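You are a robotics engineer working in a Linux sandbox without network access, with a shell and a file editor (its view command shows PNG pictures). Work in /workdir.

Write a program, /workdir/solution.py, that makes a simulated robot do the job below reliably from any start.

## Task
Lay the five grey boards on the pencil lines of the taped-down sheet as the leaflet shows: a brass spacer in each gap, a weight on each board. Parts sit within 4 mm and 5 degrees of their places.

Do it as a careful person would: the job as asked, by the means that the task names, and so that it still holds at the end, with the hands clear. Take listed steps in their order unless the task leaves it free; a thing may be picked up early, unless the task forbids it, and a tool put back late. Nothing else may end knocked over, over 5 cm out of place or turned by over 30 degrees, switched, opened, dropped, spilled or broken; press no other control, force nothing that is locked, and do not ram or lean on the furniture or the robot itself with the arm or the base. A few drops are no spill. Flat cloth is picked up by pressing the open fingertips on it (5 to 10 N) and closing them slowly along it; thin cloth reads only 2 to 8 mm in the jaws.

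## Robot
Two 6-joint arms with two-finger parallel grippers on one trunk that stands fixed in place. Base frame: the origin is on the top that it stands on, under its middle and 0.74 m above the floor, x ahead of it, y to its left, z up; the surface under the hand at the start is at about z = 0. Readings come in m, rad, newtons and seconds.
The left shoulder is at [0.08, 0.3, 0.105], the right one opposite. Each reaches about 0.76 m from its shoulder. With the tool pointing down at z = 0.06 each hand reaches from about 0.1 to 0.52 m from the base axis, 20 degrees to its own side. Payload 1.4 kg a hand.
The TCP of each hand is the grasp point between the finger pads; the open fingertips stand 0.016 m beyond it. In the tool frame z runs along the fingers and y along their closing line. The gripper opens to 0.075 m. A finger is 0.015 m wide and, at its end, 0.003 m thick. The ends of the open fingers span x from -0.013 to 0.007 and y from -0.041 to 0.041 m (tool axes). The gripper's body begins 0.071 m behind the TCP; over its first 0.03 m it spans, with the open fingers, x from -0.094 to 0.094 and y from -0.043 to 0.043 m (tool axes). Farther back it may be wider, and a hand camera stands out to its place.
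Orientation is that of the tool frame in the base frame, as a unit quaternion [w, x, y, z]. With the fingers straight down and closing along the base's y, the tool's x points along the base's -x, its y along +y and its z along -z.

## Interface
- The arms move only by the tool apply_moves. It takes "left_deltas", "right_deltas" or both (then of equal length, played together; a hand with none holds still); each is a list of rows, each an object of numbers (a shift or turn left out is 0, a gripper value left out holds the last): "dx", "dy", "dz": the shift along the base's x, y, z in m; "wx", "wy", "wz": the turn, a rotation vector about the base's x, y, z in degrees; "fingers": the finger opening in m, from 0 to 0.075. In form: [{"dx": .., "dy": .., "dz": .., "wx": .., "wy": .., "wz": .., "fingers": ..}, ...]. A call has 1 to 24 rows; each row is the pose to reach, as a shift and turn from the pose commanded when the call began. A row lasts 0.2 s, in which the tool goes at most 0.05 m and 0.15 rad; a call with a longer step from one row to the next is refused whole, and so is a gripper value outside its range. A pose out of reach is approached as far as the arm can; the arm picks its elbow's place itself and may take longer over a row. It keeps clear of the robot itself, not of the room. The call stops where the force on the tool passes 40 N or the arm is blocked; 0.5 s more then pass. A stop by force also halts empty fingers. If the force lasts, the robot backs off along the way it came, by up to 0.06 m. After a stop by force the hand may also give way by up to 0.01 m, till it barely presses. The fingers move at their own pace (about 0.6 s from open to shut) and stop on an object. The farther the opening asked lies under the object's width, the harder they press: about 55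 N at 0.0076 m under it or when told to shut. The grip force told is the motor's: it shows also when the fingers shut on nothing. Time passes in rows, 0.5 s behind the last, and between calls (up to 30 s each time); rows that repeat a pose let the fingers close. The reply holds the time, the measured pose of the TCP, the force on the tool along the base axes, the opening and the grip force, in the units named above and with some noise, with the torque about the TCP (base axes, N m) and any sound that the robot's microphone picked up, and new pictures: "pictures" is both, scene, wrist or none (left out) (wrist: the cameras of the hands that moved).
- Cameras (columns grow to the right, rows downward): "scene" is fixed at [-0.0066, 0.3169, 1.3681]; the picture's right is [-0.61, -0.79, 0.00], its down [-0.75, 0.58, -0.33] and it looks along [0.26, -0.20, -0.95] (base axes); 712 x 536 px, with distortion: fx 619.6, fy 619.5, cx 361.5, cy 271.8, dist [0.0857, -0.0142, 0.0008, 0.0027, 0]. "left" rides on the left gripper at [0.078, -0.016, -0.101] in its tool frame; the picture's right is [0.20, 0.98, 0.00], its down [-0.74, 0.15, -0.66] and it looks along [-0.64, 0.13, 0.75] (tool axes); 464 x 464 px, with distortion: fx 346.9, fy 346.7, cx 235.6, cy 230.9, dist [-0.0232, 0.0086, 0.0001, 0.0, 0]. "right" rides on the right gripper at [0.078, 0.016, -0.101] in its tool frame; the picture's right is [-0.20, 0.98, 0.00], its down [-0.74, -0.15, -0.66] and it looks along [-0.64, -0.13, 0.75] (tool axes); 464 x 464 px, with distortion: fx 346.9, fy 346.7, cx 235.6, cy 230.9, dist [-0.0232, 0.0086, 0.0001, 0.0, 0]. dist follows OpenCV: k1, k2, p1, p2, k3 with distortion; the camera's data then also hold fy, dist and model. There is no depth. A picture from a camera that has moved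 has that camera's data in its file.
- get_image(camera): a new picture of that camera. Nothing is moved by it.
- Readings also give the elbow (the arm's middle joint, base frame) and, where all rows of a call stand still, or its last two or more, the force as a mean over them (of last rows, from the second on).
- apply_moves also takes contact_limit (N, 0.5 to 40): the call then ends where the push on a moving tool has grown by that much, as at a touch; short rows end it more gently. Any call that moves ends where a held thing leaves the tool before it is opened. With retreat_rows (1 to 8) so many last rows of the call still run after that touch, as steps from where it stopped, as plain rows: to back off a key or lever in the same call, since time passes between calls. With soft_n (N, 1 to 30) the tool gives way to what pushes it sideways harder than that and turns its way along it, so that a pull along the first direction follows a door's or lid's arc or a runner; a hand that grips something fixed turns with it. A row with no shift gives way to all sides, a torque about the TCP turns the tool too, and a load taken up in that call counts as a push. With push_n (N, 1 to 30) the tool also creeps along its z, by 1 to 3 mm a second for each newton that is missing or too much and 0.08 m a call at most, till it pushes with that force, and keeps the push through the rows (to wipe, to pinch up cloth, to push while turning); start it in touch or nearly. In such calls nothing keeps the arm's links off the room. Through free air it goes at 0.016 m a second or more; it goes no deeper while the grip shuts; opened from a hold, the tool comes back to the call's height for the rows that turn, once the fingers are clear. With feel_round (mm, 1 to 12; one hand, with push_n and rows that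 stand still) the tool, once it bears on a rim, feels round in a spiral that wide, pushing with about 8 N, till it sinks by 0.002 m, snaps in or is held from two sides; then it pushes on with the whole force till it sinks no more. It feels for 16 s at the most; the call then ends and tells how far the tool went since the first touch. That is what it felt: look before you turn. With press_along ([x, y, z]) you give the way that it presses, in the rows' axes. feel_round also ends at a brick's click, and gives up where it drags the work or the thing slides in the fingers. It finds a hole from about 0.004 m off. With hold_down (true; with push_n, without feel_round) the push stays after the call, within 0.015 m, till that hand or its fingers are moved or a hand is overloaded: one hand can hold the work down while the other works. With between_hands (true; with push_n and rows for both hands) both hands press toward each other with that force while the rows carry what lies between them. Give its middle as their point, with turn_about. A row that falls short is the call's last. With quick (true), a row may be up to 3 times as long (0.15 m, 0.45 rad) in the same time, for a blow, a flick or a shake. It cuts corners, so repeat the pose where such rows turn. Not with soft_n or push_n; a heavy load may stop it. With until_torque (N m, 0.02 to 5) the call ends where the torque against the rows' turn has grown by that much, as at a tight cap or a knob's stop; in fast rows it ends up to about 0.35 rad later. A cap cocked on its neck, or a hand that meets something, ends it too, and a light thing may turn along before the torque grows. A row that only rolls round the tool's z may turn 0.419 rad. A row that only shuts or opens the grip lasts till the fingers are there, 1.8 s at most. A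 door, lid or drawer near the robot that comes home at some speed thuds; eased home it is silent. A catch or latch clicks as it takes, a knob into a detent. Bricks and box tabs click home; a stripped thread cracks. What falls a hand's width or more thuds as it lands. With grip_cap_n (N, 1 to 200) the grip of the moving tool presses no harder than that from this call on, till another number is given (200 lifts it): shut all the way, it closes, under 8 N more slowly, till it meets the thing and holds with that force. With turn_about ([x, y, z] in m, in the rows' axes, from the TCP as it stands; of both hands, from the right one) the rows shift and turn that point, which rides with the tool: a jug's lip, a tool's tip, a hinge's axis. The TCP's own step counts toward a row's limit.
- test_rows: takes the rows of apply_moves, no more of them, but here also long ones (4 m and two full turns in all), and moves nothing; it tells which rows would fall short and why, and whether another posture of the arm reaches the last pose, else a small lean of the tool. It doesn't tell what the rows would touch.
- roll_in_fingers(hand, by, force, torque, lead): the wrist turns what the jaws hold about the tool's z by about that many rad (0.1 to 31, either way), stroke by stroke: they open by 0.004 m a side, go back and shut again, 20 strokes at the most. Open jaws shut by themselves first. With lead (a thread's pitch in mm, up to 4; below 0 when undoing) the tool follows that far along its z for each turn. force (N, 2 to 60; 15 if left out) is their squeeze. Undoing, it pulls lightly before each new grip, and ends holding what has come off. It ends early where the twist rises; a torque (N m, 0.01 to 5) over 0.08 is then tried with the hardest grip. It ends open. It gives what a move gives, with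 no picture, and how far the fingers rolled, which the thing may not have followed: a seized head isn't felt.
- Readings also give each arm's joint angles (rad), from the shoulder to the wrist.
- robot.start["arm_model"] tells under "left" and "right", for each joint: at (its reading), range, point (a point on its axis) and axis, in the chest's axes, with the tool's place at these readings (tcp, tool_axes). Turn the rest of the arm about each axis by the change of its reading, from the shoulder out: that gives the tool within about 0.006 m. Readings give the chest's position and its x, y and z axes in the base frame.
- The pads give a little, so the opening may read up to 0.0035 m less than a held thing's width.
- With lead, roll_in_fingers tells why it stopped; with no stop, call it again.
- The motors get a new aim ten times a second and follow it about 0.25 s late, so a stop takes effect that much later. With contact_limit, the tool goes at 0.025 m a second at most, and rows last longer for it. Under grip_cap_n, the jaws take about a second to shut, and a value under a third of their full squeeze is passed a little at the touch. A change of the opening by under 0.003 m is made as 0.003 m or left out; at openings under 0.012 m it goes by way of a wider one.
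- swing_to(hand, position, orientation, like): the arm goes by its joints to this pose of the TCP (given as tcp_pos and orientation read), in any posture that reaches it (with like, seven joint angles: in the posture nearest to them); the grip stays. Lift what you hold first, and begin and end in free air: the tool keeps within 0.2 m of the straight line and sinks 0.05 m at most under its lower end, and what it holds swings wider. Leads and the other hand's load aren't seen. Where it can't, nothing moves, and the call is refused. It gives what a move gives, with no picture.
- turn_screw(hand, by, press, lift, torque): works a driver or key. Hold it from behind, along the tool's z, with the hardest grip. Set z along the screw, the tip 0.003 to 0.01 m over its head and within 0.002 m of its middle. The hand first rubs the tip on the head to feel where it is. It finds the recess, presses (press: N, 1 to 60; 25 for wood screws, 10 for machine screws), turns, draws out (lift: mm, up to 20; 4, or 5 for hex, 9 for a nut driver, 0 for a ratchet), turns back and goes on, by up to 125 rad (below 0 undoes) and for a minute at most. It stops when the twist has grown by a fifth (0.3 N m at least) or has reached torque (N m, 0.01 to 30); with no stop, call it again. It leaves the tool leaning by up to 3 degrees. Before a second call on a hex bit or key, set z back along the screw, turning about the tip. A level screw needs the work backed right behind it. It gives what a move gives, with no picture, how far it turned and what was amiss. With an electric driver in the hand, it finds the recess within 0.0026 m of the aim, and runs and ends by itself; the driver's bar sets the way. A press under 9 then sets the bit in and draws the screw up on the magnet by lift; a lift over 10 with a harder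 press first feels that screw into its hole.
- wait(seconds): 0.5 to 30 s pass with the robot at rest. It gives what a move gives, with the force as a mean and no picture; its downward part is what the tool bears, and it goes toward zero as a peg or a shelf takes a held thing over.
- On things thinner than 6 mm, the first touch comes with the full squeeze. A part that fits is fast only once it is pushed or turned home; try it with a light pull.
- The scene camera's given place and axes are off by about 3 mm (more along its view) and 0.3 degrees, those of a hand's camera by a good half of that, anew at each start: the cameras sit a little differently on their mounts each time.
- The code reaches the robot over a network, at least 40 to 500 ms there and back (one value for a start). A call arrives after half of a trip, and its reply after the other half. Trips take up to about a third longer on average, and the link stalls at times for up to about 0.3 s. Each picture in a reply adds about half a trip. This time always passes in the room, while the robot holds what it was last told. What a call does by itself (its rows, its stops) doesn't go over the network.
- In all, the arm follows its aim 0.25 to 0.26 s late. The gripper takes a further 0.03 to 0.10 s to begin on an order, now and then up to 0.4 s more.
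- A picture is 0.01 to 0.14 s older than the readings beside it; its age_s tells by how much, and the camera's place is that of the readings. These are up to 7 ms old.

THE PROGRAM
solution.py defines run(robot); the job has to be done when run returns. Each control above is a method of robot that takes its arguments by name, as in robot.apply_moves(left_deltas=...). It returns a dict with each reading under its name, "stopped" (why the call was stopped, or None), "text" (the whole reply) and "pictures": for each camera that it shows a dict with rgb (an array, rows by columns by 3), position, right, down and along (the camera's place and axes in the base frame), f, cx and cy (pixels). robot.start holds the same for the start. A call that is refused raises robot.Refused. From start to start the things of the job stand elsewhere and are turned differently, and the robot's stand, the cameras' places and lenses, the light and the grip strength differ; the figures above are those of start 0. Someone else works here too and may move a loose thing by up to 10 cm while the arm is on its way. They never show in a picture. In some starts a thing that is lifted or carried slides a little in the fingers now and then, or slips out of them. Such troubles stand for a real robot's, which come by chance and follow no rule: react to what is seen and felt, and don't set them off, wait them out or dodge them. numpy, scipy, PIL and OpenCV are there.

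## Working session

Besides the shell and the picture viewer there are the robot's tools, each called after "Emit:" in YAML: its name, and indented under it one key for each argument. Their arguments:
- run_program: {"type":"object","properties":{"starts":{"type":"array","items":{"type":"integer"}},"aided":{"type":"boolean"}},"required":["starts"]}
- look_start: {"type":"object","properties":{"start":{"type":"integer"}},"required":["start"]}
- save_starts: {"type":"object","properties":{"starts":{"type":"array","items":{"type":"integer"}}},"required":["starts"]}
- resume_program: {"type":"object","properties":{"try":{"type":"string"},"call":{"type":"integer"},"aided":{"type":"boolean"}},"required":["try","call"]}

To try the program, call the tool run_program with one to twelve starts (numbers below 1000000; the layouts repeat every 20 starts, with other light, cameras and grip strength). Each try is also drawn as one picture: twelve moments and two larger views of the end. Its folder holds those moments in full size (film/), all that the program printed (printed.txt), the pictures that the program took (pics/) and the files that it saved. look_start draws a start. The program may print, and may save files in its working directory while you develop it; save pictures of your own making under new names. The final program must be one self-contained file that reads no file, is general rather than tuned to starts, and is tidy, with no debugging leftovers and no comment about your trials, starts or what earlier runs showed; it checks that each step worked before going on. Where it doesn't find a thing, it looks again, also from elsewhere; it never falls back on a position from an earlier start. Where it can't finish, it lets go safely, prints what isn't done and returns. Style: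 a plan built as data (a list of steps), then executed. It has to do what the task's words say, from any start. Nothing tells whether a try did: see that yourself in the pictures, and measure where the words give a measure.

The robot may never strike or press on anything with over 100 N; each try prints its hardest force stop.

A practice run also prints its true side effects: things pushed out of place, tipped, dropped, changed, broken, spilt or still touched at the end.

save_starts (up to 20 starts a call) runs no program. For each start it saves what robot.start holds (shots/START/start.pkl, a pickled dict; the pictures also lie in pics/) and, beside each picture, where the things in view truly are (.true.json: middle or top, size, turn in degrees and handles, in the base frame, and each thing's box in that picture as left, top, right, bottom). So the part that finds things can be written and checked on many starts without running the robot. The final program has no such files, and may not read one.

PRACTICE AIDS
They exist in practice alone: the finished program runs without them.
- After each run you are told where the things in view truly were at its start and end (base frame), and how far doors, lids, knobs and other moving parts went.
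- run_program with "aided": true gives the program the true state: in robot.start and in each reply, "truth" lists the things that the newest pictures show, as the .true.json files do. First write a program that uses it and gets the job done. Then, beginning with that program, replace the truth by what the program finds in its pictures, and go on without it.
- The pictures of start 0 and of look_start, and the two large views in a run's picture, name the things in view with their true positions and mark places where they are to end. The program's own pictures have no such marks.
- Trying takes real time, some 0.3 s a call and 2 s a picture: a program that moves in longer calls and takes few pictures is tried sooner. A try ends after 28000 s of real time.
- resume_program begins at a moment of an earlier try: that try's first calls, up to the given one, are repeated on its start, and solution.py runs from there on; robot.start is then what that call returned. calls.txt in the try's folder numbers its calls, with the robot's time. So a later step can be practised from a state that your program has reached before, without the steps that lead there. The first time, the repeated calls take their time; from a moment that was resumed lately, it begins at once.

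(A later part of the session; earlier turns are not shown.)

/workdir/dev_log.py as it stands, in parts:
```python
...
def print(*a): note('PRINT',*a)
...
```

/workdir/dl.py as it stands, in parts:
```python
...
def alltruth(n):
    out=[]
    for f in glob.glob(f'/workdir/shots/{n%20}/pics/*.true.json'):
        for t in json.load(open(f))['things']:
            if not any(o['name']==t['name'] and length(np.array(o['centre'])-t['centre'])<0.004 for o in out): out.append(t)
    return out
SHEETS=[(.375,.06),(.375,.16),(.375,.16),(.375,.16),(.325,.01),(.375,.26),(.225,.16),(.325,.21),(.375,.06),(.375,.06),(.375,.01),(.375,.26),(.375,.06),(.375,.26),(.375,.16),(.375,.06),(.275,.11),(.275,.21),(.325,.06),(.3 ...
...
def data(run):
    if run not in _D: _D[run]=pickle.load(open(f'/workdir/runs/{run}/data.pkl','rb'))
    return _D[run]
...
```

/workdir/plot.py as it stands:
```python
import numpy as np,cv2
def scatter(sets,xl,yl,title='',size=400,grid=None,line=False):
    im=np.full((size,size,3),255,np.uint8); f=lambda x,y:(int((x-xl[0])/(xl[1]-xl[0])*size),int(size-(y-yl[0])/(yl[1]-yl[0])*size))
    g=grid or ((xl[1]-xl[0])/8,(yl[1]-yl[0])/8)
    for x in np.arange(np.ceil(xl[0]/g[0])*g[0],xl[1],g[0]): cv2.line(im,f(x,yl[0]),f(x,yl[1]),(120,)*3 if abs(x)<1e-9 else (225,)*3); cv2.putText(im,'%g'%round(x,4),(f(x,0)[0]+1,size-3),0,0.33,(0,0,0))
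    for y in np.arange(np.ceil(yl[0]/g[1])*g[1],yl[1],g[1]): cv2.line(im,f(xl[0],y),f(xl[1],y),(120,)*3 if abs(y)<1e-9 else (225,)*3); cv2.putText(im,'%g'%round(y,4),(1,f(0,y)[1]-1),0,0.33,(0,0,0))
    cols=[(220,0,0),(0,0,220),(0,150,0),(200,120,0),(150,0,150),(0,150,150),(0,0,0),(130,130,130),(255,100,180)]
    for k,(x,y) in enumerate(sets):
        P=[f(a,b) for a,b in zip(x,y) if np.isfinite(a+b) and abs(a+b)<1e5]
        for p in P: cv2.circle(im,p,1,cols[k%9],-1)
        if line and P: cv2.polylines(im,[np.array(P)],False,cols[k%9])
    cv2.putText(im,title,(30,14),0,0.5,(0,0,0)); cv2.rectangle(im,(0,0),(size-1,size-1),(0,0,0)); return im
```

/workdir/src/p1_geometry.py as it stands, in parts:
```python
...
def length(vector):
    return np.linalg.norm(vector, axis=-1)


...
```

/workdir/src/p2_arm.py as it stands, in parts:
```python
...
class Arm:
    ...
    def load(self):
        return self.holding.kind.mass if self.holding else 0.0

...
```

```bash
cd /workdir && cat src/p9_job.py dev_log.py dev_x.py dl.py ed.py ev.py vf.py res.py mk.sh
```

```text
# ---------------------------------------------------------------- the job

@dataclass(frozen=True)
class Step:
    """One part to be laid: in the middle, or on the side of the sheet that `side` points to."""
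    kind: Kind
    side: tuple = (0, 0)

    def __str__(self):
        return f"{self.kind.name} ({SIDES[self.side]})"


FAR, NEAR, LEFT, RIGHT = (1, 0), (-1, 0), (0, 1), (0, -1)
SIDES = {(0, 0): "middle", FAR: "far side", NEAR: "near side", LEFT: "left side", RIGHT: "right side"}

PLAN = [
    Step(FLOOR),
    Step(LARGE_WEIGHT),
    Step(LONG_WALL, RIGHT), Step(LONG_WALL, LEFT),
    Step(SHORT_WALL, FAR), Step(SHORT_WALL, NEAR),
    Step(SPACER, FAR), Step(SPACER, LEFT), Step(SPACER, RIGHT), Step(SPACER, NEAR),
    Step(SMALL_WEIGHT, FAR), Step(SMALL_WEIGHT, LEFT), Step(SMALL_WEIGHT, RIGHT), Step(SMALL_WEIGHT, NEAR),
]

TRIES = 10
EASE = 1.6 * MM  # the gaps are left this much wider than drawn, so that the spacers drop in


class Job:
    def __init__(self, robot):
        self.robot, self.chance = robot, np.random.default_rng(0)
        self.arms = [Arm(robot, name) for name in ("left", "right")]
        self.room, self.arm, self.parts = None, None, {}

    def prepare(self):
        """Find the sheet, calibrate both arms on it and survey the table."""
        for arm in self.arms:
            arm.follow([raised(arm, arm.joints, 0.03), raised(arm, arm.joints, 0.11), rest_posture(arm)])
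        sheet = find_sheet(scene_view(self.robot))
        if sheet is None:
            raise Trouble("the sheet was not found")
        self.room = Room(sheet, self.arms)
        for arm in self.arms:
            calibrate(self.room, self.take(arm))
        search(self.room, self.arms, GRIPS, True, self.chance)

    def take(self, arm):
        """Make this the working arm; the other one gets out of its way."""
        for other in self.arms:
            if other is not arm:
                park(self.room, other)
        self.arm = arm
        return arm

    # Where the parts belong.

    def place(self, step):
        """A step's place on the sheet; its y axis points away from the middle."""
        half = np.abs(step.side) @ FLOOR_SIZE / 2
        out, height = {FLOOR: (0, BOARD / 2), LARGE_WEIGHT: (0, BOARD), SPACER: (half + GAP / 2, BOARD - 0.002),
                       SMALL_WEIGHT: (half + GAP + 0.028, BOARD)}.get(step.kind, (half + GAP + WALL_HEIGHT / 2, BOARD / 2))
        return self.room.sheet @ pose(about(Z, np.arctan2(-step.side[0], step.side[1]))) @ shift(0, out, height)

    def gap(self, side):
        """Where the floor's edge and the wall's edge pass the two ends of a spacer's place."""
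        place, edges = self.place(Step(SPACER, side)), []
        for step in (PLAN[0], Step(LONG_WALL if side[1] else SHORT_WALL, side)):
            drawn = self.place(step)
            moved = nearest_like(self.parts[step], drawn) @ inverse(drawn) if step in self.parts else np.eye(4)
            ends = grid([-0.035, 0.035], [GAP / 2 * (1 if edges else -1)], [0])
            edges.append(carried(inverse(place) @ moved @ place, ends)[:, 1])
        return np.array(edges)

    def goal(self, step):
        """A step's place, suited to where the boards before it have come to lie."""
        place = self.place(step)
        if step.kind in (LONG_WALL, SHORT_WALL):
            return place @ shift(0, np.clip(self.gap(step.side)[0].mean() + GAP / 2 + EASE, 0, 2.2 * MM), 0)
        if step.kind is SPACER:
            left, right = self.gap(step.side).mean(0)
            return place @ pose(about(Z, (right - left) / 0.07), [0, (left + right) / 2, 0])
        return place

    def fault(self, step):
        """How far a part is from lying well; under 1 it is good, and over 2 it will not do."""
        thing, goal = self.parts[step], self.goal(step)
        off = difference(inverse(goal) @ nearest_like(thing, goal), np.eye(4))
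        tilt, yaw, (along, out, up) = length(off[:2]) / DEG, abs(off[2]) / DEG, np.abs(off[3:]) / MM
        if step.kind is FLOOR:
            return max(np.hypot(along, out) / 1.3, yaw / 0.9)
        if step.kind is SPACER:
            return max(along / 2.2, out / 1.8, yaw / 3, tilt / 4, up / 1.2)
        if step.kind.stuff == "card":
            return max(along / 2, (out + 0.6 * yaw) / 1.4, tilt / 2)
        return max(np.hypot(along, out) / 2.2, tilt / 5)

    # Doing a step.

    def lay(self, step):
        """Work at a step until its part lies well; tells whether it does."""
        for attempt in range(TRIES):
            if step in self.parts and self.fault(step) < 1 + 0.12 * attempt:
                self.parts[step].laid = True
                return True
            try:
                self.advance(step, lambda count: self.chance.uniform(0, 3 * attempt, count))
            except Trouble as trouble:
                print(f"{step}: {trouble}")
                self.recover(step)
        return False

    def advance(self, step, whim):
        """Bring a part to its place or nearer to it, and measure where it then lies."""
        room, goal, thing = self.room, self.goal(step), self.parts.get(step)
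        if thing and thing.flat and room.ground(thing.middle):
            thing.pose = nearest_like(thing, goal)
            cost, arm, *how = best_push(room, self.arms, thing, goal, whim)
            self.focus = thing
            tool = push(room, self.take(arm), thing, *how)
        else:
            move = best_move(room, self.arms, [thing] if thing else self.loose(step.kind), goal, whim)
            thing, arm = move.thing, self.take(move.arm)
            self.focus = thing
            self.parts.pop(step, None)
            pick(room, move)
            tool = put(room, arm, move.goal, move.final, self.chance)
            if not move.final:
                return
        self.parts[step] = thing
        locate(room, arm, thing, tool, 0.03 if thing.kind is FLOOR else 0.008)

    def loose(self, kind):
        """The things of a kind that are not yet used; they are sought if none is known."""
        for thorough in (False, True, None):
            things = [thing for thing in self.room.things
                      if thing.kind is kind and thing not in self.parts.values()]
            if things:
                return things
            if thorough is not None:
                search(self.room, self.arms, [kind], thorough, self.chance)
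        raise Trouble(f"no {kind.name} was found")

    def recover(self, step):
        """After trouble: get the hand free, and look what has become of the thing in hand."""
        room, arm, thing = self.room, self.arm, self.focus
        if arm.holding:
            arm.grip(0)
            if arm.width > 0.006:
                put(room, arm, relay_spots(room, thing, 0)[0] if thing.kind.stuff != "card" else self.goal(step), False, self.chance)
            arm.holding = None
        arm.grip(min(arm.width + 0.01, WIDEST))
        arm.follow([raised(arm, arm.joints, 0.04)])
        spots = thing.middle * [1, 1, 0] + grid(*[np.linspace(-0.12, 0.12, 9)] * 2, [0])
        needs = 1.8 * (length(spots - thing.middle * [1, 1, 0]) < 0.125)
        look_round(room, self.arms, spots, needs, (0.22, 0.28), self.chance)
        self.parts = {step: thing for step, thing in self.parts.items() if thing in room.things}


def run(robot):
    job = Job(robot)
    job.prepare()
    for step in PLAN:
        if not job.lay(step):
            print(f"Not done: {step} and all after it.")
            break
    for arm in job.arms:
        park(job.room, arm)


import pickle, time, traceback
LOG=[]; EV=[]; STATE={}
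def note(*a):
    EV.append(' '.join(str(x) for x in a)); open('events.txt','a').write('%5d %6.0f '%(STATE['robot'].n,STATE['robot'].t)+EV[-1]+'\n')
class Spy:
    def __init__(s,r): s.r=r; s.start=r.start; s.n=0; s.t=0; s.truth=None
    def __getattr__(s,k):
        if k.startswith('__'): raise AttributeError(k)
        f=getattr(s.r,k)
        def g(**kw):
            r=f(**kw); s.n+=1; s.t=r.get('t',s.t) or s.t
            if k=='get_image': s.truth=r.get('truth')
            if r.get('stopped'): note('STOP',r['text'][:300].replace('\n',' | '))
            for key in r:
                if 'sound' in key or 'heard' in key: note('SOUND',r[key])
            s.last=r
            return r
        return g
    def __reduce__(s): return (int,())
def keep(v,arm=None):
    job=STATE.get('job'); v.index=len(LOG)
    LOG.append(dict(tag=STATE.get('tag'),picture=dict(v.picture,rgb=cv2.imencode('.png',v.picture['rgb'])[1]),camera=v.camera,hand=v.hand_hulls,name=arm.name if arm else 'scene',white=None if arm is None else arm.white,
      joints=None if arm is None else arm.joints,aim=None if arm is None else arm.aim,tool=None if arm is None else arm.tool,width=None if arm is None else arm.width,truth=STATE['robot'].truth,call=STATE['robot'].n,
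      things=[(t.kind.name,t.pose.copy(),t.laid,arm is not None and t is arm.holding) for t in job.room.things] if job and job.room else []))
_vi=View.__init__
def _init(s,picture,camera,white=None,hand=(),doubt=2*MM): _vi(s,picture,camera,white,hand,doubt); s.hand_hulls=hand
View.__init__=_init
_hv=hand_view
def hand_view(arm):
    v=_hv(arm); keep(v,arm); return v
_sv=scene_view
def scene_view(robot,sheet=None):
    v=_sv(robot,sheet); keep(v); return v
def f1(v,k=1e3): return '['+' '.join('%.1f'%(x*k) for x in v)+']'
def wrap(name,after=None,tag=True):
    f=globals()[name]
    def g(*a,**k):
        old=STATE.get('tag')
        if tag: STATE['tag']=name
        try: r=f(*a,**k)
        finally: STATE['tag']=old
        if after: after(r,*a,**k)
        return r
    globals()[name]=g
def _fit(r,thing,views,spread,reach=0.012):
    if STATE.get('tag') in('locate','put') and reach!=0.01:
        d=difference(r[0],thing.pose); note('  fit',STATE['tag'],thing.kind.name,[v.index for v in views],'%.2f'%r[1],f1(d[3:]),f1(d[:3],1/DEG))
    STATE.setdefault('fits',[]).append((STATE.get('tag'),thing.kind.name,[v.index for v in views],thing.pose,r[0],r[1])) if STATE.get('tag') in('locate','put') else 0
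wrap('fit',_fit,False)
def _sight(r,room,arm):
    LOG[-1]['drift']=r[1]
wrap('sight',_sight,False)
wrap('calibrate',lambda r,room,arm:note('calibrated',arm.name,len(LOG)))
wrap('look_round',lambda r,room,*a:note('stock',len(LOG),' '.join(sorted(t.kind.name[0]+t.kind.name.split()[-1][:2] for t in room.things))))
wrap('best_move',lambda m,*a:note('MOVE',m.thing.kind.name,f1(m.thing.middle),m.arm.name,'cost %.0f'%m.cost,'tilt %.0f'%(np.arccos(min(1,-m.tool[2,2]))/DEG),'w',m.grip.width,'final' if m.final else 'relay'))
wrap('locate'); wrap('put',lambda r,room,arm,*a:note('  put')); wrap('pick',lambda r,room,m:note('  picked, width',m.arm.width)); wrap('push',lambda r,room,arm,thing,grip,out,end:note('  pushed',arm.name,out,'tilt %.0f'%(np.arccos(min(1,-r[2,2]))/DEG),'miss',f1(difference(r,end@grip.tool)[3:]),f1(difference(r,end@grip.tool)[:3],1/DEG)))
_ease=Arm.ease
def ease(s,tools,shake=1.8,rest=8,**o):
    _ease(s,tools,shake,rest,**o); STATE.setdefault('ease',[]).append((s.name,STATE.get('tag'),s.load,shake,rest,tools[-1],s.tool,s.postures(tools[-1]),s.joints,s.aim,s.trim.copy(),STATE['robot'].n))
Arm.ease=ease
_adv=Job.advance
def checkpoint(job):
    STATE.setdefault('points',{})[STATE['robot'].n]=pickle.dumps(dict(sheet=job.room.sheet,full=np.packbits(job.room.full),things=[(t.kind.name,t.pose,t.laid) for t in job.room.things],
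        parts={PLAN.index(k):job.room.things.index(t) for k,t in job.parts.items()},
        arms=[{k:v for k,v in a.__dict__.items() if k not in('robot','sight','holding')} for a in job.arms],sights=[(dict(a.sight.picture,rgb=None),np.packbits(a.sight.free)) for a in job.arms]))
def advance(s,step,whim):
    checkpoint(s); note('ADVANCE',step); _adv(s,step,whim)
    if step in s.parts:
        g=s.goal(step); d=difference(inverse(g)@nearest_like(s.parts[step],g),np.eye(4)); note('  => fault %.2f'%s.fault(step),f1(d[3:]),f1(d[:3],1/DEG))
Job.advance=advance
_print=print
def print(*a): note('PRINT',*a)
_ji=Job.__init__
def _jinit(s,robot): _ji(s,robot); STATE['job']=s
Job.__init__=_jinit
def restore(job,blob):
    d=pickle.loads(blob); KK={k.name:k for k in GRIPS}
    for a,e,(p,free) in zip(job.arms,d['arms'],d['sights']):
        a.__dict__.update(e); a.sight=View(dict(p,rgb=np.zeros((464,464,3),np.uint8)),np.eye(4)); a.sight.free=np.unpackbits(free)[:464*464].reshape(464,464)>0
    job.room=Room(d['sheet'],job.arms); job.room.full=np.unpackbits(d['full'])[:job.room.full.size].reshape(ROOM_CELLS)>0
    job.room.things=[Thing(KK[n],p,l) for n,p,l in d['things']]; job.parts={PLAN[k]:job.room.things[i] for k,i in d['parts'].items()}
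RESUME=None; UPTO=None
_run=run
def run(robot):
    spy=STATE['robot']=Spy(robot)
    if UPTO: del PLAN[UPTO:]
    if RESUME:
        import base64,zlib; call,blob=min(RESUME.items(),key=lambda e:abs(e[0]-robot.start['t']))[1]; Job.prepare=lambda s:restore(s,zlib.decompress(base64.b64decode(blob))); spy.n=call
        if not spy.start.get('pictures') or 'left' not in spy.start['pictures'] or 'right' not in spy.start['pictures']:
            fake=dict(right=[1,0,0],down=[0,1,0],along=[0,0,1],position=[0,0,0]); spy.start=dict(spy.start,pictures=dict(left=fake,right=fake))
    try: _run(spy)
    except Exception: note('CRASH',traceback.format_exc()[-1500:]); _print('crash')
    finally:
        job=STATE['job']; note('END',len(LOG),'views')
        data=dict(views=LOG,fits=STATE.get('fits'),ease=STATE.get('ease'),points=STATE.get('points'),sheet=job.room.sheet if job.room else None,things=[(t.kind.name,t.pose,t.laid) for t in job.room.things] if job.room else [])
        for a in job.arms: data[a.name]=dict(errors=a.errors,sightings=a.sightings,mount=a.nominal_mount,white=a.white)
        pickle.dump(data,open('data.pkl','wb'))
TRIES=6
import pickle,glob,json,time,sys
for _f in sorted(glob.glob('/workdir/src/p*.py')): exec(compile(open(_f).read(),_f,'exec'))
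import lib0
from lib0 import sheetof
from plot import scatter
np.set_printoptions(precision=2,suppress=True,linewidth=170)
def alltruth(n):
    out=[]
    for f in glob.glob(f'/workdir/shots/{n%20}/pics/*.true.json'):
        for t in json.load(open(f))['things']:
            if not any(o['name']==t['name'] and length(np.array(o['centre'])-t['centre'])<0.004 for o in out): out.append(t)
    return out
SHEETS=[(.375,.06),(.375,.16),(.375,.16),(.375,.16),(.325,.01),(.375,.26),(.225,.16),(.325,.21),(.375,.06),(.375,.06),(.375,.01),(.375,.26),(.375,.06),(.375,.26),(.375,.16),(.375,.06),(.275,.11),(.275,.21),(.325,.06),(.375,.26)]
def toworld(sheet,n): return sheet@inverse(shift(*SHEETS[n%20],SHEET_HEIGHT))
def mkview(e,white=None):
    p=dict(e['picture'],rgb=cv2.imdecode(e['picture']['rgb'],1)); v=View(p,e['camera'],e['white'] if white is None else white,e['hand']); v.tag=e['tag']; v.name=e['name']; v.e=e; return v
class FakeRobot:
    def __init__(s,n): s.start=pickle.load(open(f'/workdir/shots/{n%20}/start.pkl','rb'))
def mkarms(n,d=None):
    arms=[Arm(FakeRobot(n),k) for k in('left','right')]
    for a in arms:
        if d and a.name in d: a.errors=d[a.name]['errors']; a.nominal_mount=d[a.name]['mount']; a.white=d[a.name]['white']
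    return arms
def loadrun(run):
    d=pickle.load(open(f'/workdir/runs/{run}/data.pkl','rb')); n=int(run.split('start')[1]); V=[]
    for e in d['views']:
        if e['tag']=='cal': continue
        v=mkview(e)
        if e['name']=='scene': v=mkview(e,paper_white(v,d['sheet'])); v.doubt=0.005
        V.append(v)
    W=toworld(d['sheet'],n); T=alltruth(n)
    for t in T: t['at']=carried(W,t['centre'])
    return d,V,T
def show(v,gamma=0.75): return (255*np.clip(v.smooth*0.9,0,1)**gamma).astype(np.uint8)
RUNS=[f'007_start{n}' for n in (0,1,3,5,10,11,12,13,16,18)]
KN={'grey floor board':FLOOR,'long wall board':LONG_WALL,'short wall board':SHORT_WALL,'brass spacer':SPACER,'large iron weight':LARGE_WEIGHT,'small iron weight':SMALL_WEIGHT}
KK={k.name:k for k in KN.values()}
def bbmid(th):
    c=np.vstack([s.corners for s in th.kind.solids]); return carried(th.pose,(c.min(0)+c.max(0))/2)
def overlay(v,things,ctr=None,half=60,z=3,col=(255,0,0)):
    c=np.array([232,232.]) if ctr is None else v.project(ctr); x0,y0=(c-half).round()
    A=np.array([[z,0,(-x0+.5)*z-.5],[0,z,(-y0+.5)*z-.5]]); im=cv2.warpAffine(show(v),A,(int(2*half*z),)*2,flags=cv2.INTER_CUBIC)
    for th in things:
        for st,rows in outline(v,th.kind,th.pose,2).items():
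            for u in v.project(rows[:,:3])@A[:,:2].T+A[:,2]: cv2.circle(im,tuple(np.rint(u*16).astype(int)),14,col,-1,cv2.LINE_AA,4)
    return im
def compare(things,T):
    used=set(); out=[]
    for t in T:
        if t['name'] not in KN: continue
        c=[th for th in things if th.kind is KN[t['name']] and length(bbmid(th)-t['at'])<0.03]
        if not c: out.append(f"MISS {t['name']} {t['centre']}"); continue
        th=c[0]; used.add(th); e=(bbmid(th)-t['at'])*1e3; tilt=np.degrees(np.arccos(min(1,abs(th.pose[2,2]) if th.kind.stuff=='card' else th.pose[2,2])))
        if length(e)>4 or abs(tilt-t['tilt'])>8: out.append(f"{th.kind.name} {e.round(1)} {round(tilt)} {t['tilt']}")
    for th in things:
        if th not in used: out.append(f"EXTRA {th.kind.name} {(th.middle*1e3).round()}")
    return '; '.join(out)
def heightmap(room,things=()):
    h=np.zeros(ROOM_CELLS[:2]); ij=np.rint((room.unseen-ROOM_CORNER)/CELL).astype(int); np.maximum.at(h,(ij[:,0],ij[:,1]),room.unseen[:,2])
    im=cv2.applyColorMap(np.clip(h/0.3*255,0,255).astype(np.uint8),cv2.COLORMAP_TURBO)[::-1,::-1,::-1]; im=cv2.resize(im,None,fx=3,fy=3,interpolation=cv2.INTER_NEAREST).copy()
    px=lambda P:np.rint(np.c_[(ROOM_CELLS[1]-.5-(P[:,1]-ROOM_CORNER[1])/CELL)*3,(ROOM_CELLS[0]-.5-(P[:,0]-ROOM_CORNER[0])/CELL)*3]).astype(np.int32)
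    cv2.polylines(im,[px(carried(room.sheet,rectangle(MAT,MAT)))],True,(255,255,255))
    for th in room.things: cv2.polylines(im,[cv2.convexHull(px(np.vstack(th.hulls())))],True,(255,255,0))
    return im
def runtruth(d,upto=10**9):
    out=[]
    for e in d['views'][:upto]:
        for t in e['truth'] or []:
            if not any(o['name']==t['name'] and length(np.array(o['centre'])-t['centre'])<0.004 for o in out): out.append(dict(t))
    return out
def firstsurvey(run):
    d=pickle.load(open(f'/workdir/runs/{run}/data.pkl','rb')); n=int(run.split('start')[1]); E=d['views']
    i0=max(i for i,e in enumerate(E) if e['tag']=='calibrate')+1; i1=i0+1
    while i1<len(E) and E[i1]['tag']=='look_round': i1+=1
    sc=mkview(E[i0]); sc=mkview(E[i0],paper_white(sc,d['sheet'])); sc.doubt=0.005
    T=runtruth(d,i1); W=toworld(d['sheet'],n)
    for t in T: t['at']=carried(W,t['centre'])
    V=[mkview(e) for e in E[i0+1:i1]]
    for i,v in enumerate(V): v.index=i0+1+i
    return d,sc,V,T
_D={}
def data(run):
    if run not in _D: _D[run]=pickle.load(open(f'/workdir/runs/{run}/data.pkl','rb'))
    return _D[run]
def rview(run,i):
    d=data(run); e=d['views'][i]; v=mkview(e); v.index=i; v.run=run
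    if 'drift' in e: v.camera=inverse(e['drift'])@v.camera
    v.W=toworld(d['sheet'],int(run.split('start')[1])); return v
def truething(v,kind,near):
    c=[t for t in v.e['truth'] if KN.get(t['name']) is kind]
    if not c: return None
    t=min(c,key=lambda t:length(carried(v.W,t['centre'])-near)); at=carried(v.W,t['centre'])
    if length(at-near)>0.03: return None
    R=v.W[:3,:3]@about(Z,(t['yaw']+90)*DEG)
    if kind is FLOOR and t['tilt']>60: R=R@about(X,90*DEG)
    th=Thing(kind,pose(R)); th.pose[:3,3]+=at-bbmid(th); th.t=t; return th
def sub(f,a,b,cnt=1):
    import glob
    f=glob.glob(f'/workdir/src/{f}*')[0] if len(f)==2 else f
    s=open(f).read(); assert a in s,(f,a[:60]); open(f,'w').write(s.replace(a,b,cnt))
def func(f,name,new):
    """replace a top-level def/class (or method if name starts with a dot)"""
    import glob,re
    f=glob.glob(f'/workdir/src/{f}*')[0]; s=open(f).read(); ind='    ' if name[0]=='.' else ''
    m=re.search(r'^(%s@.*\n)*%s(def|class) %s\b'%(ind,ind,name.lstrip('.')),s,re.M); assert m,(f,name)
    e=re.search(r'\n\n+(?=%s)'%(r' {0,4}\S' if ind else r'\S'),s[m.end():]); end=m.end()+e.start() if e else len(s.rstrip('\n'))
    if not new.strip(): s=s[:m.start()]+s[end:].lstrip('\n')
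    else: s=s[:m.start()]+new.strip('\n')+s[end:]
    open(f,'w').write(s)
# compact events: ev.py run [from] [to]
import sys,re
run=sys.argv[1]; a=int(sys.argv[2]) if len(sys.argv)>2 else 0; b=int(sys.argv[3]) if len(sys.argv)>3 else 10**9
out=''
for l in open(f'runs/{run}/events.txt'):
    m=re.match(r'\s*(\d+)\s+(\d+) (.*)',l)
    if not m:
        if 'Error' in l or 'Trouble' in l: out+=' !!'+l.strip()[:150]
        continue
    n,t,x=int(m[1]),m[2],m[3].strip()
    if not a<=n<=b or x.startswith('calibrated'): continue
    if x.startswith('ADVANCE'): w=x.split(); out+=f'\n{n} {w[1][:2]}{w[2][:2] if w[2][0]!="(" else ""}{x.split("(")[1][:1].upper()}:'
    elif x.startswith('MOVE'): m=re.match(r'.*\[(.*)\] (\w)\w+ cost (\d+) tilt (\d+) w (\S+) (\w)',x); out+=f' {m[2].upper()}c{m[3]}t{m[4]}w{float(m[5])*1e3:.0f}{"" if m[6]=="f" else ">"}'
    elif x.startswith('fit'):
        m=re.match(r'fit (\w)\w+ .*? \[(\d+).*?\] (\S+) \[(.*)\] \[(.*)\]',x); d=[float(v) for v in m[4].split()]; r=[float(v) for v in m[5].split()]
        out+=f' {m[1]}{m[2]}({m[3][1:]},{sum(v*v for v in d)**.5:.0f}mm,{sum(v*v for v in r)**.5:.0f}°)'
    elif x.startswith('picked'): out+=f' w{float(x.split()[-1])*1e3:.1f}'
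    elif x.startswith('pushed'): out+=' push'+x.split()[1][0].upper()+re.sub(r'[ .]','',x[x.index('['):x.index(']')+1]).replace('-0','0')+'t'+x.split('tilt ')[1].split()[0]
    elif x=='put': out+=' put'
    elif x.startswith('=>'): out+=' =>'+x[8:]
    elif x.startswith('PRINT'): out+=' !'+x.split(': ',1)[-1][:70]
    elif x.startswith('stock'): out+=' stock%d'%(len(x.split())-2)
    elif x.startswith('STOP'): out+=' STOP'
    else: out+=' '+x[:100]
print(out)
# vf.py run:view ... overlay of the logged fit
from dl import *
ims=[]
for a in sys.argv[1:]:
    run,i=a.split(':'); i=int(i); v=rview(run,i); F=[f for f in data(run)['fits'] if i in f[2]]
    th=[Thing(KK[f[1]],f[4] if f[0]=='locate' else inverse(v.e['drift'])@f[4]) for f in F[:1]]
    im=overlay(v,th,None,232,1); cv2.putText(im,f'{i} {F[0][5] if F else 0:.2f}',(5,20),0,0.6,(255,255,0),2); ims.append(cv2.resize(im,(380,380),interpolation=cv2.INTER_AREA))
sheetof(ims,'v/a.png',4)
# res.py run:call ... -> dev_r.py
import sys,pickle,zlib,base64
R={}
for a in sys.argv[1:]:
    run,call=a.split(':'); call=int(call); d=pickle.load(open(f'runs/{run}/data.pkl','rb'))
    t=[float(l.split()[1]) for l in open(f'runs/{run}/calls.txt') if l.split() and l.split()[0]==str(call)][0]
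    R[t]=(call,base64.b64encode(zlib.compress(d['points'][call])).decode()); print(run,call,t)
open('dev_r.py','w').write(f'\nRESUME={R!r}\n')
#!/bin/bash
cat src/p*.py "$@" > solution.py
```

```bash
cd /workdir && ls runs | tail -20; for r in 013_start3 013_start0; do python ev.py $r | cut -c1-260; done; cat t22.py
```

```text
007_start18
007_start3
007_start5
007_start6
008_start6
009_start11
009_start5
010_start0
010_start1
010_start5
010_start6
011_start0
012_start0
012_start10
012_start18
012_start3
013_start0
013_start10
013_start18
013_start3
 stock13
113 flboM: Rc15t30w2 l51(.74,1mm,0°) w1.8 put l53(.93,12mm,3°) => 9.26 [2.0 11.9 -0.2] [0.1 0.0 -3.4]
136 flboM: l55(.80,1mm,0°) pushL[010]t0 l57(.78,2mm,1°) => 2.70 [2.6 -2.3 0.3] [-0.2 -0.4 -0.3]
156 flboM: l59(.86,0mm,0°) pushL[100]t15 l61(.79,1mm,0°) => 2.12 [-0.9 -2.6 0.1] [0.1 -0.1 0.1]
172 flboM: l63(.87,0mm,0°) pushL[0-10]t21 l65(.85,0mm,0°) => 0.50 [-0.6 0.1 0.4] [0.1 0.2 -0.3]
188 laweM: Rc3t38w18 l67(.75,2mm,4°) w17.2 p69(.67,2mm,1°) p70(.65,0mm,1°) put l71(.76,5mm,2°) => 1.92 [-3.0 -3.0 -2.5] [0.3 -0.5 2.2]
213 laweM: Lc1t10w18 l73(.76,3mm,1°) w17.2 p75(.68,0mm,1°) p76(.68,0mm,0°) put l77(.75,3mm,1°) => 0.31 [0.4 0.5 -2.8] [-0.5 -0.5 1.1]
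236 lowaR: Lc14t10w50 l79(.93,2mm,1°) w49.4 p81(.66,1mm,0°) p82(.75,1mm,0°) put l83(.76,1mm,1°) => 0.51 [0.8 0.4 0.6] [0.9 -0.4 -0.1]
258 lowaL: Lc16t30w50 l85(.89,1mm,0°) w49.4 p87(.52,1mm,1°) p88(.65,1mm,1°) put l89(.84,2mm,1°) => 1.32 [1.5 -1.5 -0.7] [0.0 -0.4 -0.6]
281 lowaL: l91(.84,1mm,1°) pushL[100]t16 l93(.83,1mm,1°) => 1.46 [0.0 -1.8 -0.3] [-0.3 -0.1 -0.4]
299 lowaL: l95(.88,1mm,0°) pushL[100]t16 l97(.88,1mm,0°) => 1.43 [-1.3 -1.9 -0.6] [-0.1 0.0 -0.1]
317 lowaL: l99(.85,1mm,1°) pushL[-100]t3 l101(.88,1mm,1°) => 1.71 [0.2 -2.3 -1.0] [-0.5 -0.4 -0.2]
332 lowaL: l103(.85,1mm,0°) pushL[100]t16 l105(.84,1mm,0°) => 1.49 [0.2 -2.0 -0.2] [-0.1 -0.0 -0.2]
349 shwaF: Lc18t10w50 l107(.94,1mm,0°) w49.4 p109(.59,0mm,0°) p110(.76,1mm,0°) put l111(.79,1mm,1°) => 0.68 [0.3 0.8 0.1] [-0.2 -0.5 0.2]
371 shwaN: Lc13t10w50 l113(.93,1mm,0°) w49.4 p115(.52,1mm,0°) p116(.79,0mm,0°) put l117(.81,2mm,0°) => 0.85 [0.1 1.1 1.1] [0.4 0.0 -0.1]
394 spF: Lc4t33w26 l119(.66,2mm,1°) w25.5 p121(.78,1mm,2°) p122(.49,1mm,1°) put l123(.81,1mm,4°) => 1.15 [-1.2 0.7 -0.3] [1.9 -0.5 -3.5]
416 spF: Lc5t38w26 l125(.81,1mm,1°) w25.5 p127(.74,2mm,1°) p128(.31,0mm,0°) !the spacer does not show in the fingers p129(.71,0mm,0°) p130(.73,0mm,1°) put stock13
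452 spF: Lc4t2w12 l136(.81,2mm,3°) w11.7 p138(.73,1mm,1°) p139(.74,2mm,1°) put l140(.87,3mm,2°) => 1.21 [2.7 0.2 0.2] [-0.3 -1.9 -0.0]
476 spL: Lc4t23w26 l142(.72,5mm,4°) w25.5 p144(.76,2mm,1°) p145(.84,1mm,1°) put l146(.69,2mm,1°) => 0.74 [-1.6 -0.7 0.0] [0.6 -0.3 0.2]
500 spR: Rc5t21w26 l148(.75,3mm,2°) w25.5 p150(.57,2mm,1°) p151(.67,0mm,1°) put l152(.76,3mm,11°) => 2.66 [2.4 1.0 2.2] [10.6 0.1 -0.4]
524 spR: Lc5t29w26 l154(.72,2mm,4°) w25.5 p156(.87,1mm,3°) p157(.68,0mm,0°) put l158(.71,1mm,4°) => 0.88 [-0.6 1.3 -0.1] [3.5 0.4 -0.0]
548 spN: stock14 Rc6t40w26 l163(.68,3mm,5°) w25.5 p165(.12,1mm,1°) p166(.69,1mm,0°) put l167(.63,7mm,9°) => 3.90 [-0.3 7.0 2.4] [4.0 -0.2 -7.7]
578 spN: Rc4t43w12 l169(.84,2mm,4°) w11.2 p171(.80,1mm,1°) p172(.79,1mm,0°) put l173(.85,4mm,1°) => 1.79 [3.9 -1.2 -1.1] [0.3 1.2 0.2]
602 spN: Rc7t42w12 l175(.82,3mm,1°) w11.2 p177(.74,0mm,0°) p178(.84,1mm,0°) put l179(.79,1mm,2°) => 0.55 [1.1 -0.3 -0.7] [0.8 1.5 -0.4]
627 smweF: Lc2t20w18 l181(.79,6mm,7°) w16.9 p183(.73,1mm,1°) p184(.65,0mm,1°) put l185(.76,3mm,5°) => 0.72 [0.3 -1.5 -2.5] [1.1 -0.8 -4.5]
652 smweL: Lc3t31w18 l187(.69,3mm,2°) w16.9 p189(.77,4mm,1°) p190(.75,1mm,0°) put l191(.75,4mm,6°) => 1.38 [-3.0 0.2 -1.9] [-0.8 -1.5 4.7]
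675 smweL: Lc2t2w18 l193(.62,3mm,3°) w16.9 p195(.78,2mm,1°) p196(.57,1mm,1°) put l197(.58,4mm,2°) => 1.19 [1.1 -2.4 -2.8] [1.4 -0.0 -1.4]
696 smweR: Rc2t21w18 l199(.80,3mm,8°) w16.9 p201(.78,1mm,1°) p202(.66,0mm,1°) put l203(.59,2mm,8°) => 0.42 [0.8 -0.4 -1.6] [-0.4 1.6 2.2]
721 smweN: Rc2t30w18 l205(.86,3mm,4°) w16.9 p207(.74,1mm,1°) p208(.74,1mm,1°) put l209(.61,3mm,3°) => 0.43 [0.1 0.9 -2.4] [-0.0 -0.4 2.7] END 211 views
 stock13
107 flboM: Rc11t20w2 l48(.03,2mm,2°) !the floor board is not where it was thought to be stock14
121 flboM: Rc29t30w2 l54(.50,3mm,1°) w1.9 put l56(.91,13mm,4°) => 9.80 [5.0 11.7 -0.1] [0.0 -0.1 3.7]
145 flboM: l58(.93,0mm,0°) pushL[010]t4 l60(.91,1mm,0°) => 4.21 [5.5 0.1 0.1] [0.1 0.1 -0.1]
163 flboM: l62(.79,1mm,0°) pushL[100]t15 l64(.79,1mm,0°) => 0.29 [-0.4 -0.1 0.4] [-0.2 -0.0 -0.0]
179 laweM: Rc2t20w18 l66(.86,1mm,0°) w17.2 p68(.67,0mm,1°) p69(.70,0mm,0°) put l70(.68,3mm,2°) => 0.21 [-0.5 0.1 -3.0] [-0.3 -0.3 -2.0]
204 lowaR: Lc14t10w50 l72(.94,2mm,0°) w49.6 p74(.67,2mm,0°) p75(.65,1mm,0°) put l76(.75,2mm,1°) => 0.84 [1.7 0.1 0.4] [0.2 0.6 -0.6]
228 lowaL: Lc15t20w50 l78(.88,1mm,0°) w49.2 p80(.58,1mm,0°) p81(.49,1mm,1°) put l82(.89,4mm,0°) => 2.00 [4.0 -1.1 -0.3] [0.1 -0.2 0.2]
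251 lowaL: l84(.82,1mm,0°) pushL[100]t15 l86(.76,2mm,1°) => 0.75 [-1.4 -1.0 0.7] [-0.3 0.4 -0.1]
267 shwaF: Lc15t10w50 l88(.95,0mm,0°) w49.4 p90(.88,1mm,0°) p91(.86,0mm,0°) put l92(.88,2mm,1°) => 0.67 [0.9 -0.7 1.2] [0.7 -0.0 -0.3]
291 shwaN: Lc13t1w50 l94(.95,2mm,1°) w49.6 p96(.46,0mm,0°) p97(.74,0mm,0°) put l98(.90,1mm,1°) => 0.48 [0.5 -0.2 -0.1] [0.9 -0.4 -0.1]
313 spF: Rc4t31w12 l100(.75,2mm,4°) w11.8 p102(.75,1mm,1°) p103(.74,0mm,1°) put l104(.78,2mm,3°) => 1.40 [-1.0 1.4 -1.7] [2.0 -2.6 0.4]
335 spF: Rc6t45w12 l106(.76,2mm,2°) w11.3 p108(.77,1mm,2°) p109(.77,0mm,1°) put l110(.75,4mm,3°) => 2.31 [-2.8 -0.9 -2.8] [0.2 -3.0 -0.8]
359 spF: Lc11t46w12 l112(.68,4mm,6°) w11.2 p114(.76,1mm,1°) p115(.78,1mm,1°) put l116(.75,4mm,1°) => 1.54 [3.4 0.6 -1.7] [-0.6 -0.5 -0.8]
386 spF: Rc7t42w12 l118(.75,4mm,5°) w11.6 p120(.74,3mm,2°) p121(.74,1mm,1°) put l122(.77,4mm,3°) => 1.94 [-3.0 0.5 -2.3] [0.3 -2.6 1.2]
411 spF: Rc8t45w12 l124(.76,0mm,0°) w11.5 p126(.76,2mm,3°) p127(.77,0mm,1°) put l128(.77,3mm,5°) => 2.58 [1.4 0.6 -3.1] [0.5 -5.3 0.7]
432 spF: Rc12t38w12 l130(.84,3mm,4°) w11.8 p132(.72,2mm,1°) p133(.73,0mm,0°) put l134(.78,2mm,2°) => 1.45 [1.0 0.1 -1.7] [0.5 -2.0 0.1] !spacer (far side) and all after it. END 136 views
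# in-hand fits vs the truth, in tool axes
from dl import *
import os
from multiprocessing import Pool
def job(run):
    out=[]
    for tag,name,idx,p0,p1,b0 in data(run)['fits']:
        if tag!='put' or (len(sys.argv)>1 and not name.startswith(sys.argv[1])): continue
        k=KK[name]; v=rview(run,idx[0]); D=v.e['drift']; v.doubt=5e-5; prior=Thing(k,inverse(D)@p0); tool=inverse(D)@v.e['tool']
        fr,b=fit(prior,[v],np.array([2*DEG]*3+[2*MM]*3),0.005); th=truething(v,k,bbmid(prior))
        if th is None: continue
        at=carried(v.W,th.t['centre']); E=lambda p:(bbmid(Thing(k,p))-at)@tool[:3,:3]*1e3
        first=data(run)['views'][idx[0]-1]['tag']!='put'
        out.append((name+(' 1' if first else ' 2'),run,idx[0],v.e['width']*1e3,b0,b,*E(prior.pose),*E(inverse(D)@p1),*E(fr),*(carried(inverse(tool),at)*1e3)))
    return out
if __name__=='__main__':
    RR=[r[5:] for r in sorted(glob.glob(os.environ.get('RR','runs/013_*')))]
    R=sum(Pool(2).map(job,RR),[]); np.set_printoptions(precision=1)
    for k in sorted({r[0] for r in R}):
        A=np.array([r[4:] for r in R if r[0]==k]); print('%-15s n%d b %.2f %.2f min %.2f'%(k,len(A),np.median(A[:,0]),np.median(A[:,1]),A[:,1].min()),'prior',A[:,2:5].mean(0),A[:,2:5].std(0),'old',A[:,5:8].mean(0),A[:,5:8].std(0),'new',A[:,8:11].mean(0),A[:,8:11].std(0),'y %.1f %.1f'%(A[:,12].mean(),A[:,12].std()))
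    for r in R:
        if r[5]<0.5 or length(np.array(r[12:15]))>2.5: print(r[:3],np.array(r[3:]))
```

View /workdir/start0/pics/000_scene.png

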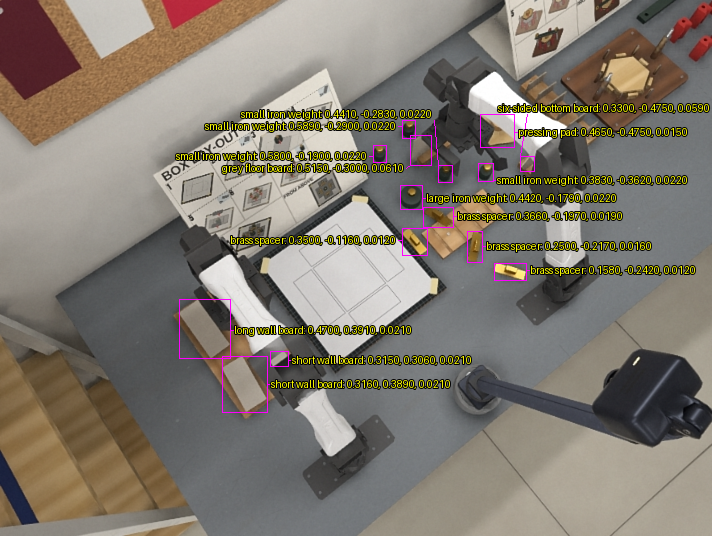

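```bash
cd /workdir && cat > t23.py <<'E'
# jumps of true positions between views
from dl import *
def track(run,show=True):
    d=data(run); known=[]; out=[]
    for i,e in enumerate(d['views']):
        for t in e['truth'] or []:
            c=np.array(t['centre'])
            if not any(o[0]==t['name'] and length(o[1]-c)<0.004 for o in known):
                known.append((t['name'],c)); 
                if i>2: out.append((i,e['call'],e['tag'],t['name'],(c*1e3).round(),t['tilt']))
    return out
if __name__=='__main__':
  for run in sys.argv[1:]:
    n=int(run.split('start')[1]); T=alltruth(n); sx,sy=SHEETS[n%20]
    print(run)
    for i,call,tag,name,c,tilt in track(run):
        if any(t['name']==name and length(np.array(t['centre'])*1e3-c)<6 for t in T): continue
        if max(abs(c[0]-sx*1e3),abs(c[1]-sy*1e3))<150: continue
        print('  ',i,call,tag,name,c,tilt)
E
python t23.py 013_start0 013_start3 013_start10 013_start18 012_start0 012_start3 012_start10 012_start18 2>&1 | head -60; python - <<'E'
import json
d=json.load(open('/workdir/shots/0/pics/000_scene.true.json')); print(d.keys()); print(d['things'][:2])
E
```

```text
013_start0
   9 22 calibrate leaflet [648.  78. 133.] 0
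   46 104 look_round small wall board [ 346. -615.   29.] 0
013_start3
   4 12 calibrate leaflet [644. 190. 133.] 0
   23 56 look_round small wall board [ 490. -515.   29.] 0
   50 113 look_round leaflet [ 629. -710.  133.] 0
013_start10
013_start18
   43 98 look_round small wall board [ 332. -615.   29.] 0
   43 98 look_round small wall board [ 368. -615.   29.] 0
012_start0
   9 22 calibrate leaflet [648.  78. 133.] 0
012_start3
   4 12 calibrate leaflet [644. 190. 133.] 0
   25 60 look_round small wall board [ 490. -515.   29.] 0
   43 98 look_round leaflet [ 629. -710.  133.] 0
012_start10
012_start18
dict_keys(['time_s', 'things'])
[{'name': 'grey floor board', 'centre': [0.515, -0.3, 0.061], 'size': [0.11, 0.13, 0.002], 'yaw': 0.0, 'tilt': 90, 'foot_top_z': [0.006, 0.116], 'box': [410, 135, 431, 165]}, {'name': 'long wall board', 'centre': [0.47, 0.391, 0.021], 'size': [0.05, 0.13, 0.002], 'yaw': -90.0, 'tilt': 0, 'foot_top_z': [0.02, 0.023], 'box': [179, 299, 230, 358]}]
```

```bash
cd /workdir && python ev.py 013_start18 | cut -c1-330 | tail -8; tail -22 runs/013_start18/events.txt | cut -c1-260; tail -3 runs/013_start18/calls.txt | cut -c1-400; python ev.py 013_start10 | cut -c1-300
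```

```text
215 lowaR: Lc13t10w50 l74(.93,1mm,0°) w49.5 p76(.67,0mm,0°) p77(.78,0mm,0°) put l78(.87,1mm,1°) => 0.53 [0.8 0.6 -0.0] [0.6 0.2 -0.3]
239 lowaL: Lc15t20w50 l80(.91,1mm,0°) w49.5 p82(.80,0mm,0°) p83(.63,0mm,0°) put l84(.77,2mm,0°) => 0.72 [-1.4 -0.6 1.3] [-0.0 0.4 0.0]
260 shwaF: Lc18t10w50 l86(.95,1mm,1°) w49.2 p88(.86,2mm,0°) p89(.84,0mm,0°) put l90(.90,1mm,0°) => 0.22 [-0.1 0.1 0.7] [0.4 0.1 0.1]
282 shwaN: Lc16t0w50 l92(.95,1mm,0°) w49.7 p94(.49,0mm,0°) p95(.61,0mm,0°) put l96(.80,1mm,1°) => 0.48 [-0.7 0.1 1.1] [-0.6 -0.7 0.3]
303 spF: Rc4t4w12 l98(.87,4mm,3°) w11.6 p100(.84,2mm,1°) p101(.81,1mm,1°) put l102(.90,2mm,1°) => 0.84 [1.8 -0.5 1.0] [-1.2 0.0 0.4]
329 spL: Rc10t29w26 l104(.70,3mm,2°) w25.6 p106(.80,3mm,1°) p107(.56,1mm,1°) put l108(.72,6mm,3°) => 2.69 [-1.3 -4.8 2.6] [2.8 -0.6 0.5]
352 spL: Rc5t31w26 l110(.71,1mm,0°) w25.6 p112(.84,1mm,2°) p113(.55,0mm,1°) put l114(.78,2mm,4°) => 0.86 [1.3 1.1 -0.2] [3.4 -0.7 -0.7]
374 spR: Lc13t27w12 l116(.84,3mm,2°) !the left arm stopped short (left hand out of reach, approached as far  CRASH avel(room, arm, arm.postures(tool @ shift(0, 0, -APPROACH)), opening) !!raise Trouble(f"the {self.name} arm stopped short ({stopped})") !!<run_path>.Trouble: the left arm stopped short (left hand out of reach, appro

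Traceback (most recent call last):
  File "solution.py", line 1877, in run
    try: _run(spy)
         ~~~~^^^^^
  File "solution.py", line 1780, in run
    if not job.lay(step):
           ~~~~~~~^^^^^^
  File "solution.py", line 1726, in lay
    self.recover(step)
    ~~~~~~~~~~~~^^^^^^
  File "solution.py", line 1769, in recover
    arm.follow([raised(arm, arm.joints, 0.04)])
    ~~~~~~~~~~^^^^^^^^^^^^^^^^^^^^^^^^^^^^^^^^^
  File "solution.py", line 298, in follow
    self.send(path + leads + self.sag(path), **options)
    ~~~~~~~~~^^^^^^^^^^^^^^^^^^^^^^^^^^^^^^^^^^^^^^^^^^
  File "solution.py", line 287, in send
    raise Trouble(f"the {self.name} arm stopped short ({stopped})")
<run_path>.Trouble: the left arm stopped short (left hand out of reach, approached as far as the arm can)

  384    851 END 118 views
382 848.7 s apply_moves
383 850.1 s apply_moves
384 851.3 s apply_moves
 stock14
103 flboM: Rc14t20w2 l45(.48,2mm,1°) !the floor board is not where it was thought to be stock14
117 flboM: Rc16t11w2 l51(.52,4mm,1°) w2.1 put l53(.91,4mm,1°) => 3.43 [0.8 4.4 -0.5] [0.1 0.0 -0.7]
141 flboM: l55(.88,1mm,1°) pushL[010]t1 l57(.88,2mm,0°) => 1.56 [0.8 1.9 -0.2] [0.1 0.2 -0.4]
160 flboM: l59(.91,1mm,0°) pushL[010]t4 l61(.87,2mm,0°) => 1.21 [0.4 1.5 0.3] [0.2 0.0 0.0]
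176 laweM: Rc2t30w18 l63(.40,5mm,1°) !the large weight is not where it was thought to be stock14
192 laweM: Rc2t30w18 l69(.47,3mm,3°) !the large weight is not where it was thought to be stock14
206 laweM: Rc4t38w18 l75(.85,7mm,1°) w17.1 p77(.53,1mm,0°) p78(.56,1mm,1°) put l79(.72,10mm,4°) => 4.47 [-9.1 -3.8 -2.4] [-0.0 -0.1 -3.7]
230 laweM: Rc3t10w18 l81(.68,2mm,6°) w17.1 p83(.70,1mm,0°) p84(.62,0mm,0°) put l85(.74,2mm,3°) => 0.20 [0.2 0.4 -2.2] [0.3 -0.4 2.6]
254 lowaR: Lc15t20w50 l87(.94,1mm,0°) w49.6 p89(.52,0mm,0°) p90(.41,0mm,0°) put l91(.71,1mm,0°) => 0.47 [-0.6 -0.6 -0.6] [0.1 0.4 0.1]
278 lowaL: stock14 stock15 !no long wall was found stock15
373 lowaL: stock15 stock18 Lc21t19w50 l171(.30,11mm,1°) !the long wall is not where it was thought to be stock16
471 lowaL: stock16 stock17 !no long wall was found stock16
561 lowaL: stock16 stock18 Lc19t10w50 l254(.28,11mm,1°) !the long wall is not where it was thought to be stock17
666 lowaL: stock17 stock18 !no long wall was found stock18
764 lowaL: Lc28t9w50 l303(.12,4mm,3°) !the long wall is not where it was thought to be stock18 !long wall (left side) and all after it. END 310 views
```

```bash
cd /workdir && cat t5.py t16.py t21.py; time python t5.py 013_start10 013_start0 013_start3 013_start18 2>&1 | cut -c1-300 | head -20
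```

```text
from dl import *
ims=[]
for run in sys.argv[1:]:
    d,sc,H,T=firstsurvey(run); t0=time.time()
    room=Room(d['sheet'],mkarms(0)); carve(room,sc)
    take_stock(room,H,grid(np.arange(-.03,.72,.03),np.arange(-.57,.66,.03),[0]))
    print(run,len(H),'%.0fs'%(time.time()-t0),len(room.things),compare(room.things,T),flush=True); ims.append(heightmap(room))
sheetof(ims,'v/s.png',4)
from dl import *
import dl
run=sys.argv[1]; d,sc,H,T=firstsurvey(run); room=Room(d['sheet'],mkarms(0))
_id=dl.identify; _fit=dl.fit; L=[]
def fit2(t,v,s,r=0.012):
    f,b=_fit(t,v,s,r); L.append('%s%s%.2f'%(t.kind.name[:2],'' if abs(t.pose[2,2])>.95 else '^',b)); return f,b
def id2(room,family,spot,views):
    L.clear(); b,t=_id(room,family,spot,views); print(family[0].name,(spot*1e3).round(),[v.index for v in views],'->',t.kind.name,(t.middle*1e3).round(),'%.2f'%b,'ovl' if any(overlap(t,o) for o in room.things) else '',' '.join(L) if b<0.8 else ''); return b,t
dl.identify=id2; dl.fit=fit2
take_stock(room,H,grid(np.arange(-.03,.72,.03),np.arange(-.57,.66,.03),[0]))
# redo all locate fits offline and compare with the truth
from dl import *
from multiprocessing import Pool
def scene(run,v,kind,p):
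    room=Room.__new__(Room); room.things=[Thing(KK[n],q,l) for n,q,l,h in v.e['things']]
    me=min([t for t in room.things if t.kind is kind],key=lambda t:length(t.pose[:3,3]-p[:3,3])); me.pose=p; return room,me
def job(run):
    out=[]
    for tag,name,idx,p0,p1,b0 in data(run)['fits']:
        if tag!='locate' or (len(sys.argv)>1 and not name.startswith(sys.argv[1])): continue
        k=KK[name]; V=[rview(run,i) for i in idx]; room,me=scene(run,V[0],k,p0)
        V[0].doubt=0.25e-3 if abs(V[0].e['drift']-np.eye(4)).max()>0 else 0.7e-3; V[1].doubt=1e-4
        fr,b=fit(me,unblocked(room,V,me),rest_spread(k),0.03 if k is FLOOR and me.flat else 0.012); got=Thing(k,fr); th=truething(V[0],k,bbmid(got))
        if th is None: print(run,idx,name,'no truth',b); continue
        e=(bbmid(got)-carried(V[0].W,th.t['centre']))*1e3; tilt=np.degrees(np.arccos(min(1,abs(fr[2,2]))))-th.t['tilt']
        yaw=0 if k.solids[0].round or th.t['tilt']>30 else difference(nearest_like(got,th.pose),th.pose)[2]/DEG
        out.append((name+('^' if th.t['tilt']>60 else '')+(' on' if abs(carried(inverse(data(run)['sheet']),fr[:3,3])[:2]).max()<0.15 else ' off'),run,idx[0],b0,b,*e,tilt,yaw))
    return out
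if __name__=='__main__':
    RR=[r[5:] for r in sorted(glob.glob(__import__('os').environ.get('RR','runs/013_*')))]
    R=sum(Pool(2).map(job,RR),[])
    for k in sorted({r[0] for r in R}):
        A=np.array([r[3:] for r in R if r[0]==k]); print('%-20s n%d old %.2f new %.2f min %.2f  mean'%(k,len(A),np.median(A[:,0]),np.median(A[:,1]),A[:,1].min()),A[:,2:].mean(0),'sd',A[:,2:].std(0))
    for r in R:
        if r[4]<0.6 or length(np.array(r[5:8]))>4.5: print(r[:3],np.array(r[3:]))
013_start10 23 21s 15 small weight [-1.8 -3.8  2.2] 0 0; EXTRA floor board [ 537. -332.   60.]
013_start0 25 16s 13 MISS small iron weight [0.589, -0.29, 0.022]
013_start3 29 22s 13 MISS brass spacer [0.625, -0.176, 0.012]
013_start18 24 18s 14 
real	1m21.041s
user	1m25.621s
sys	0m0.771s
```

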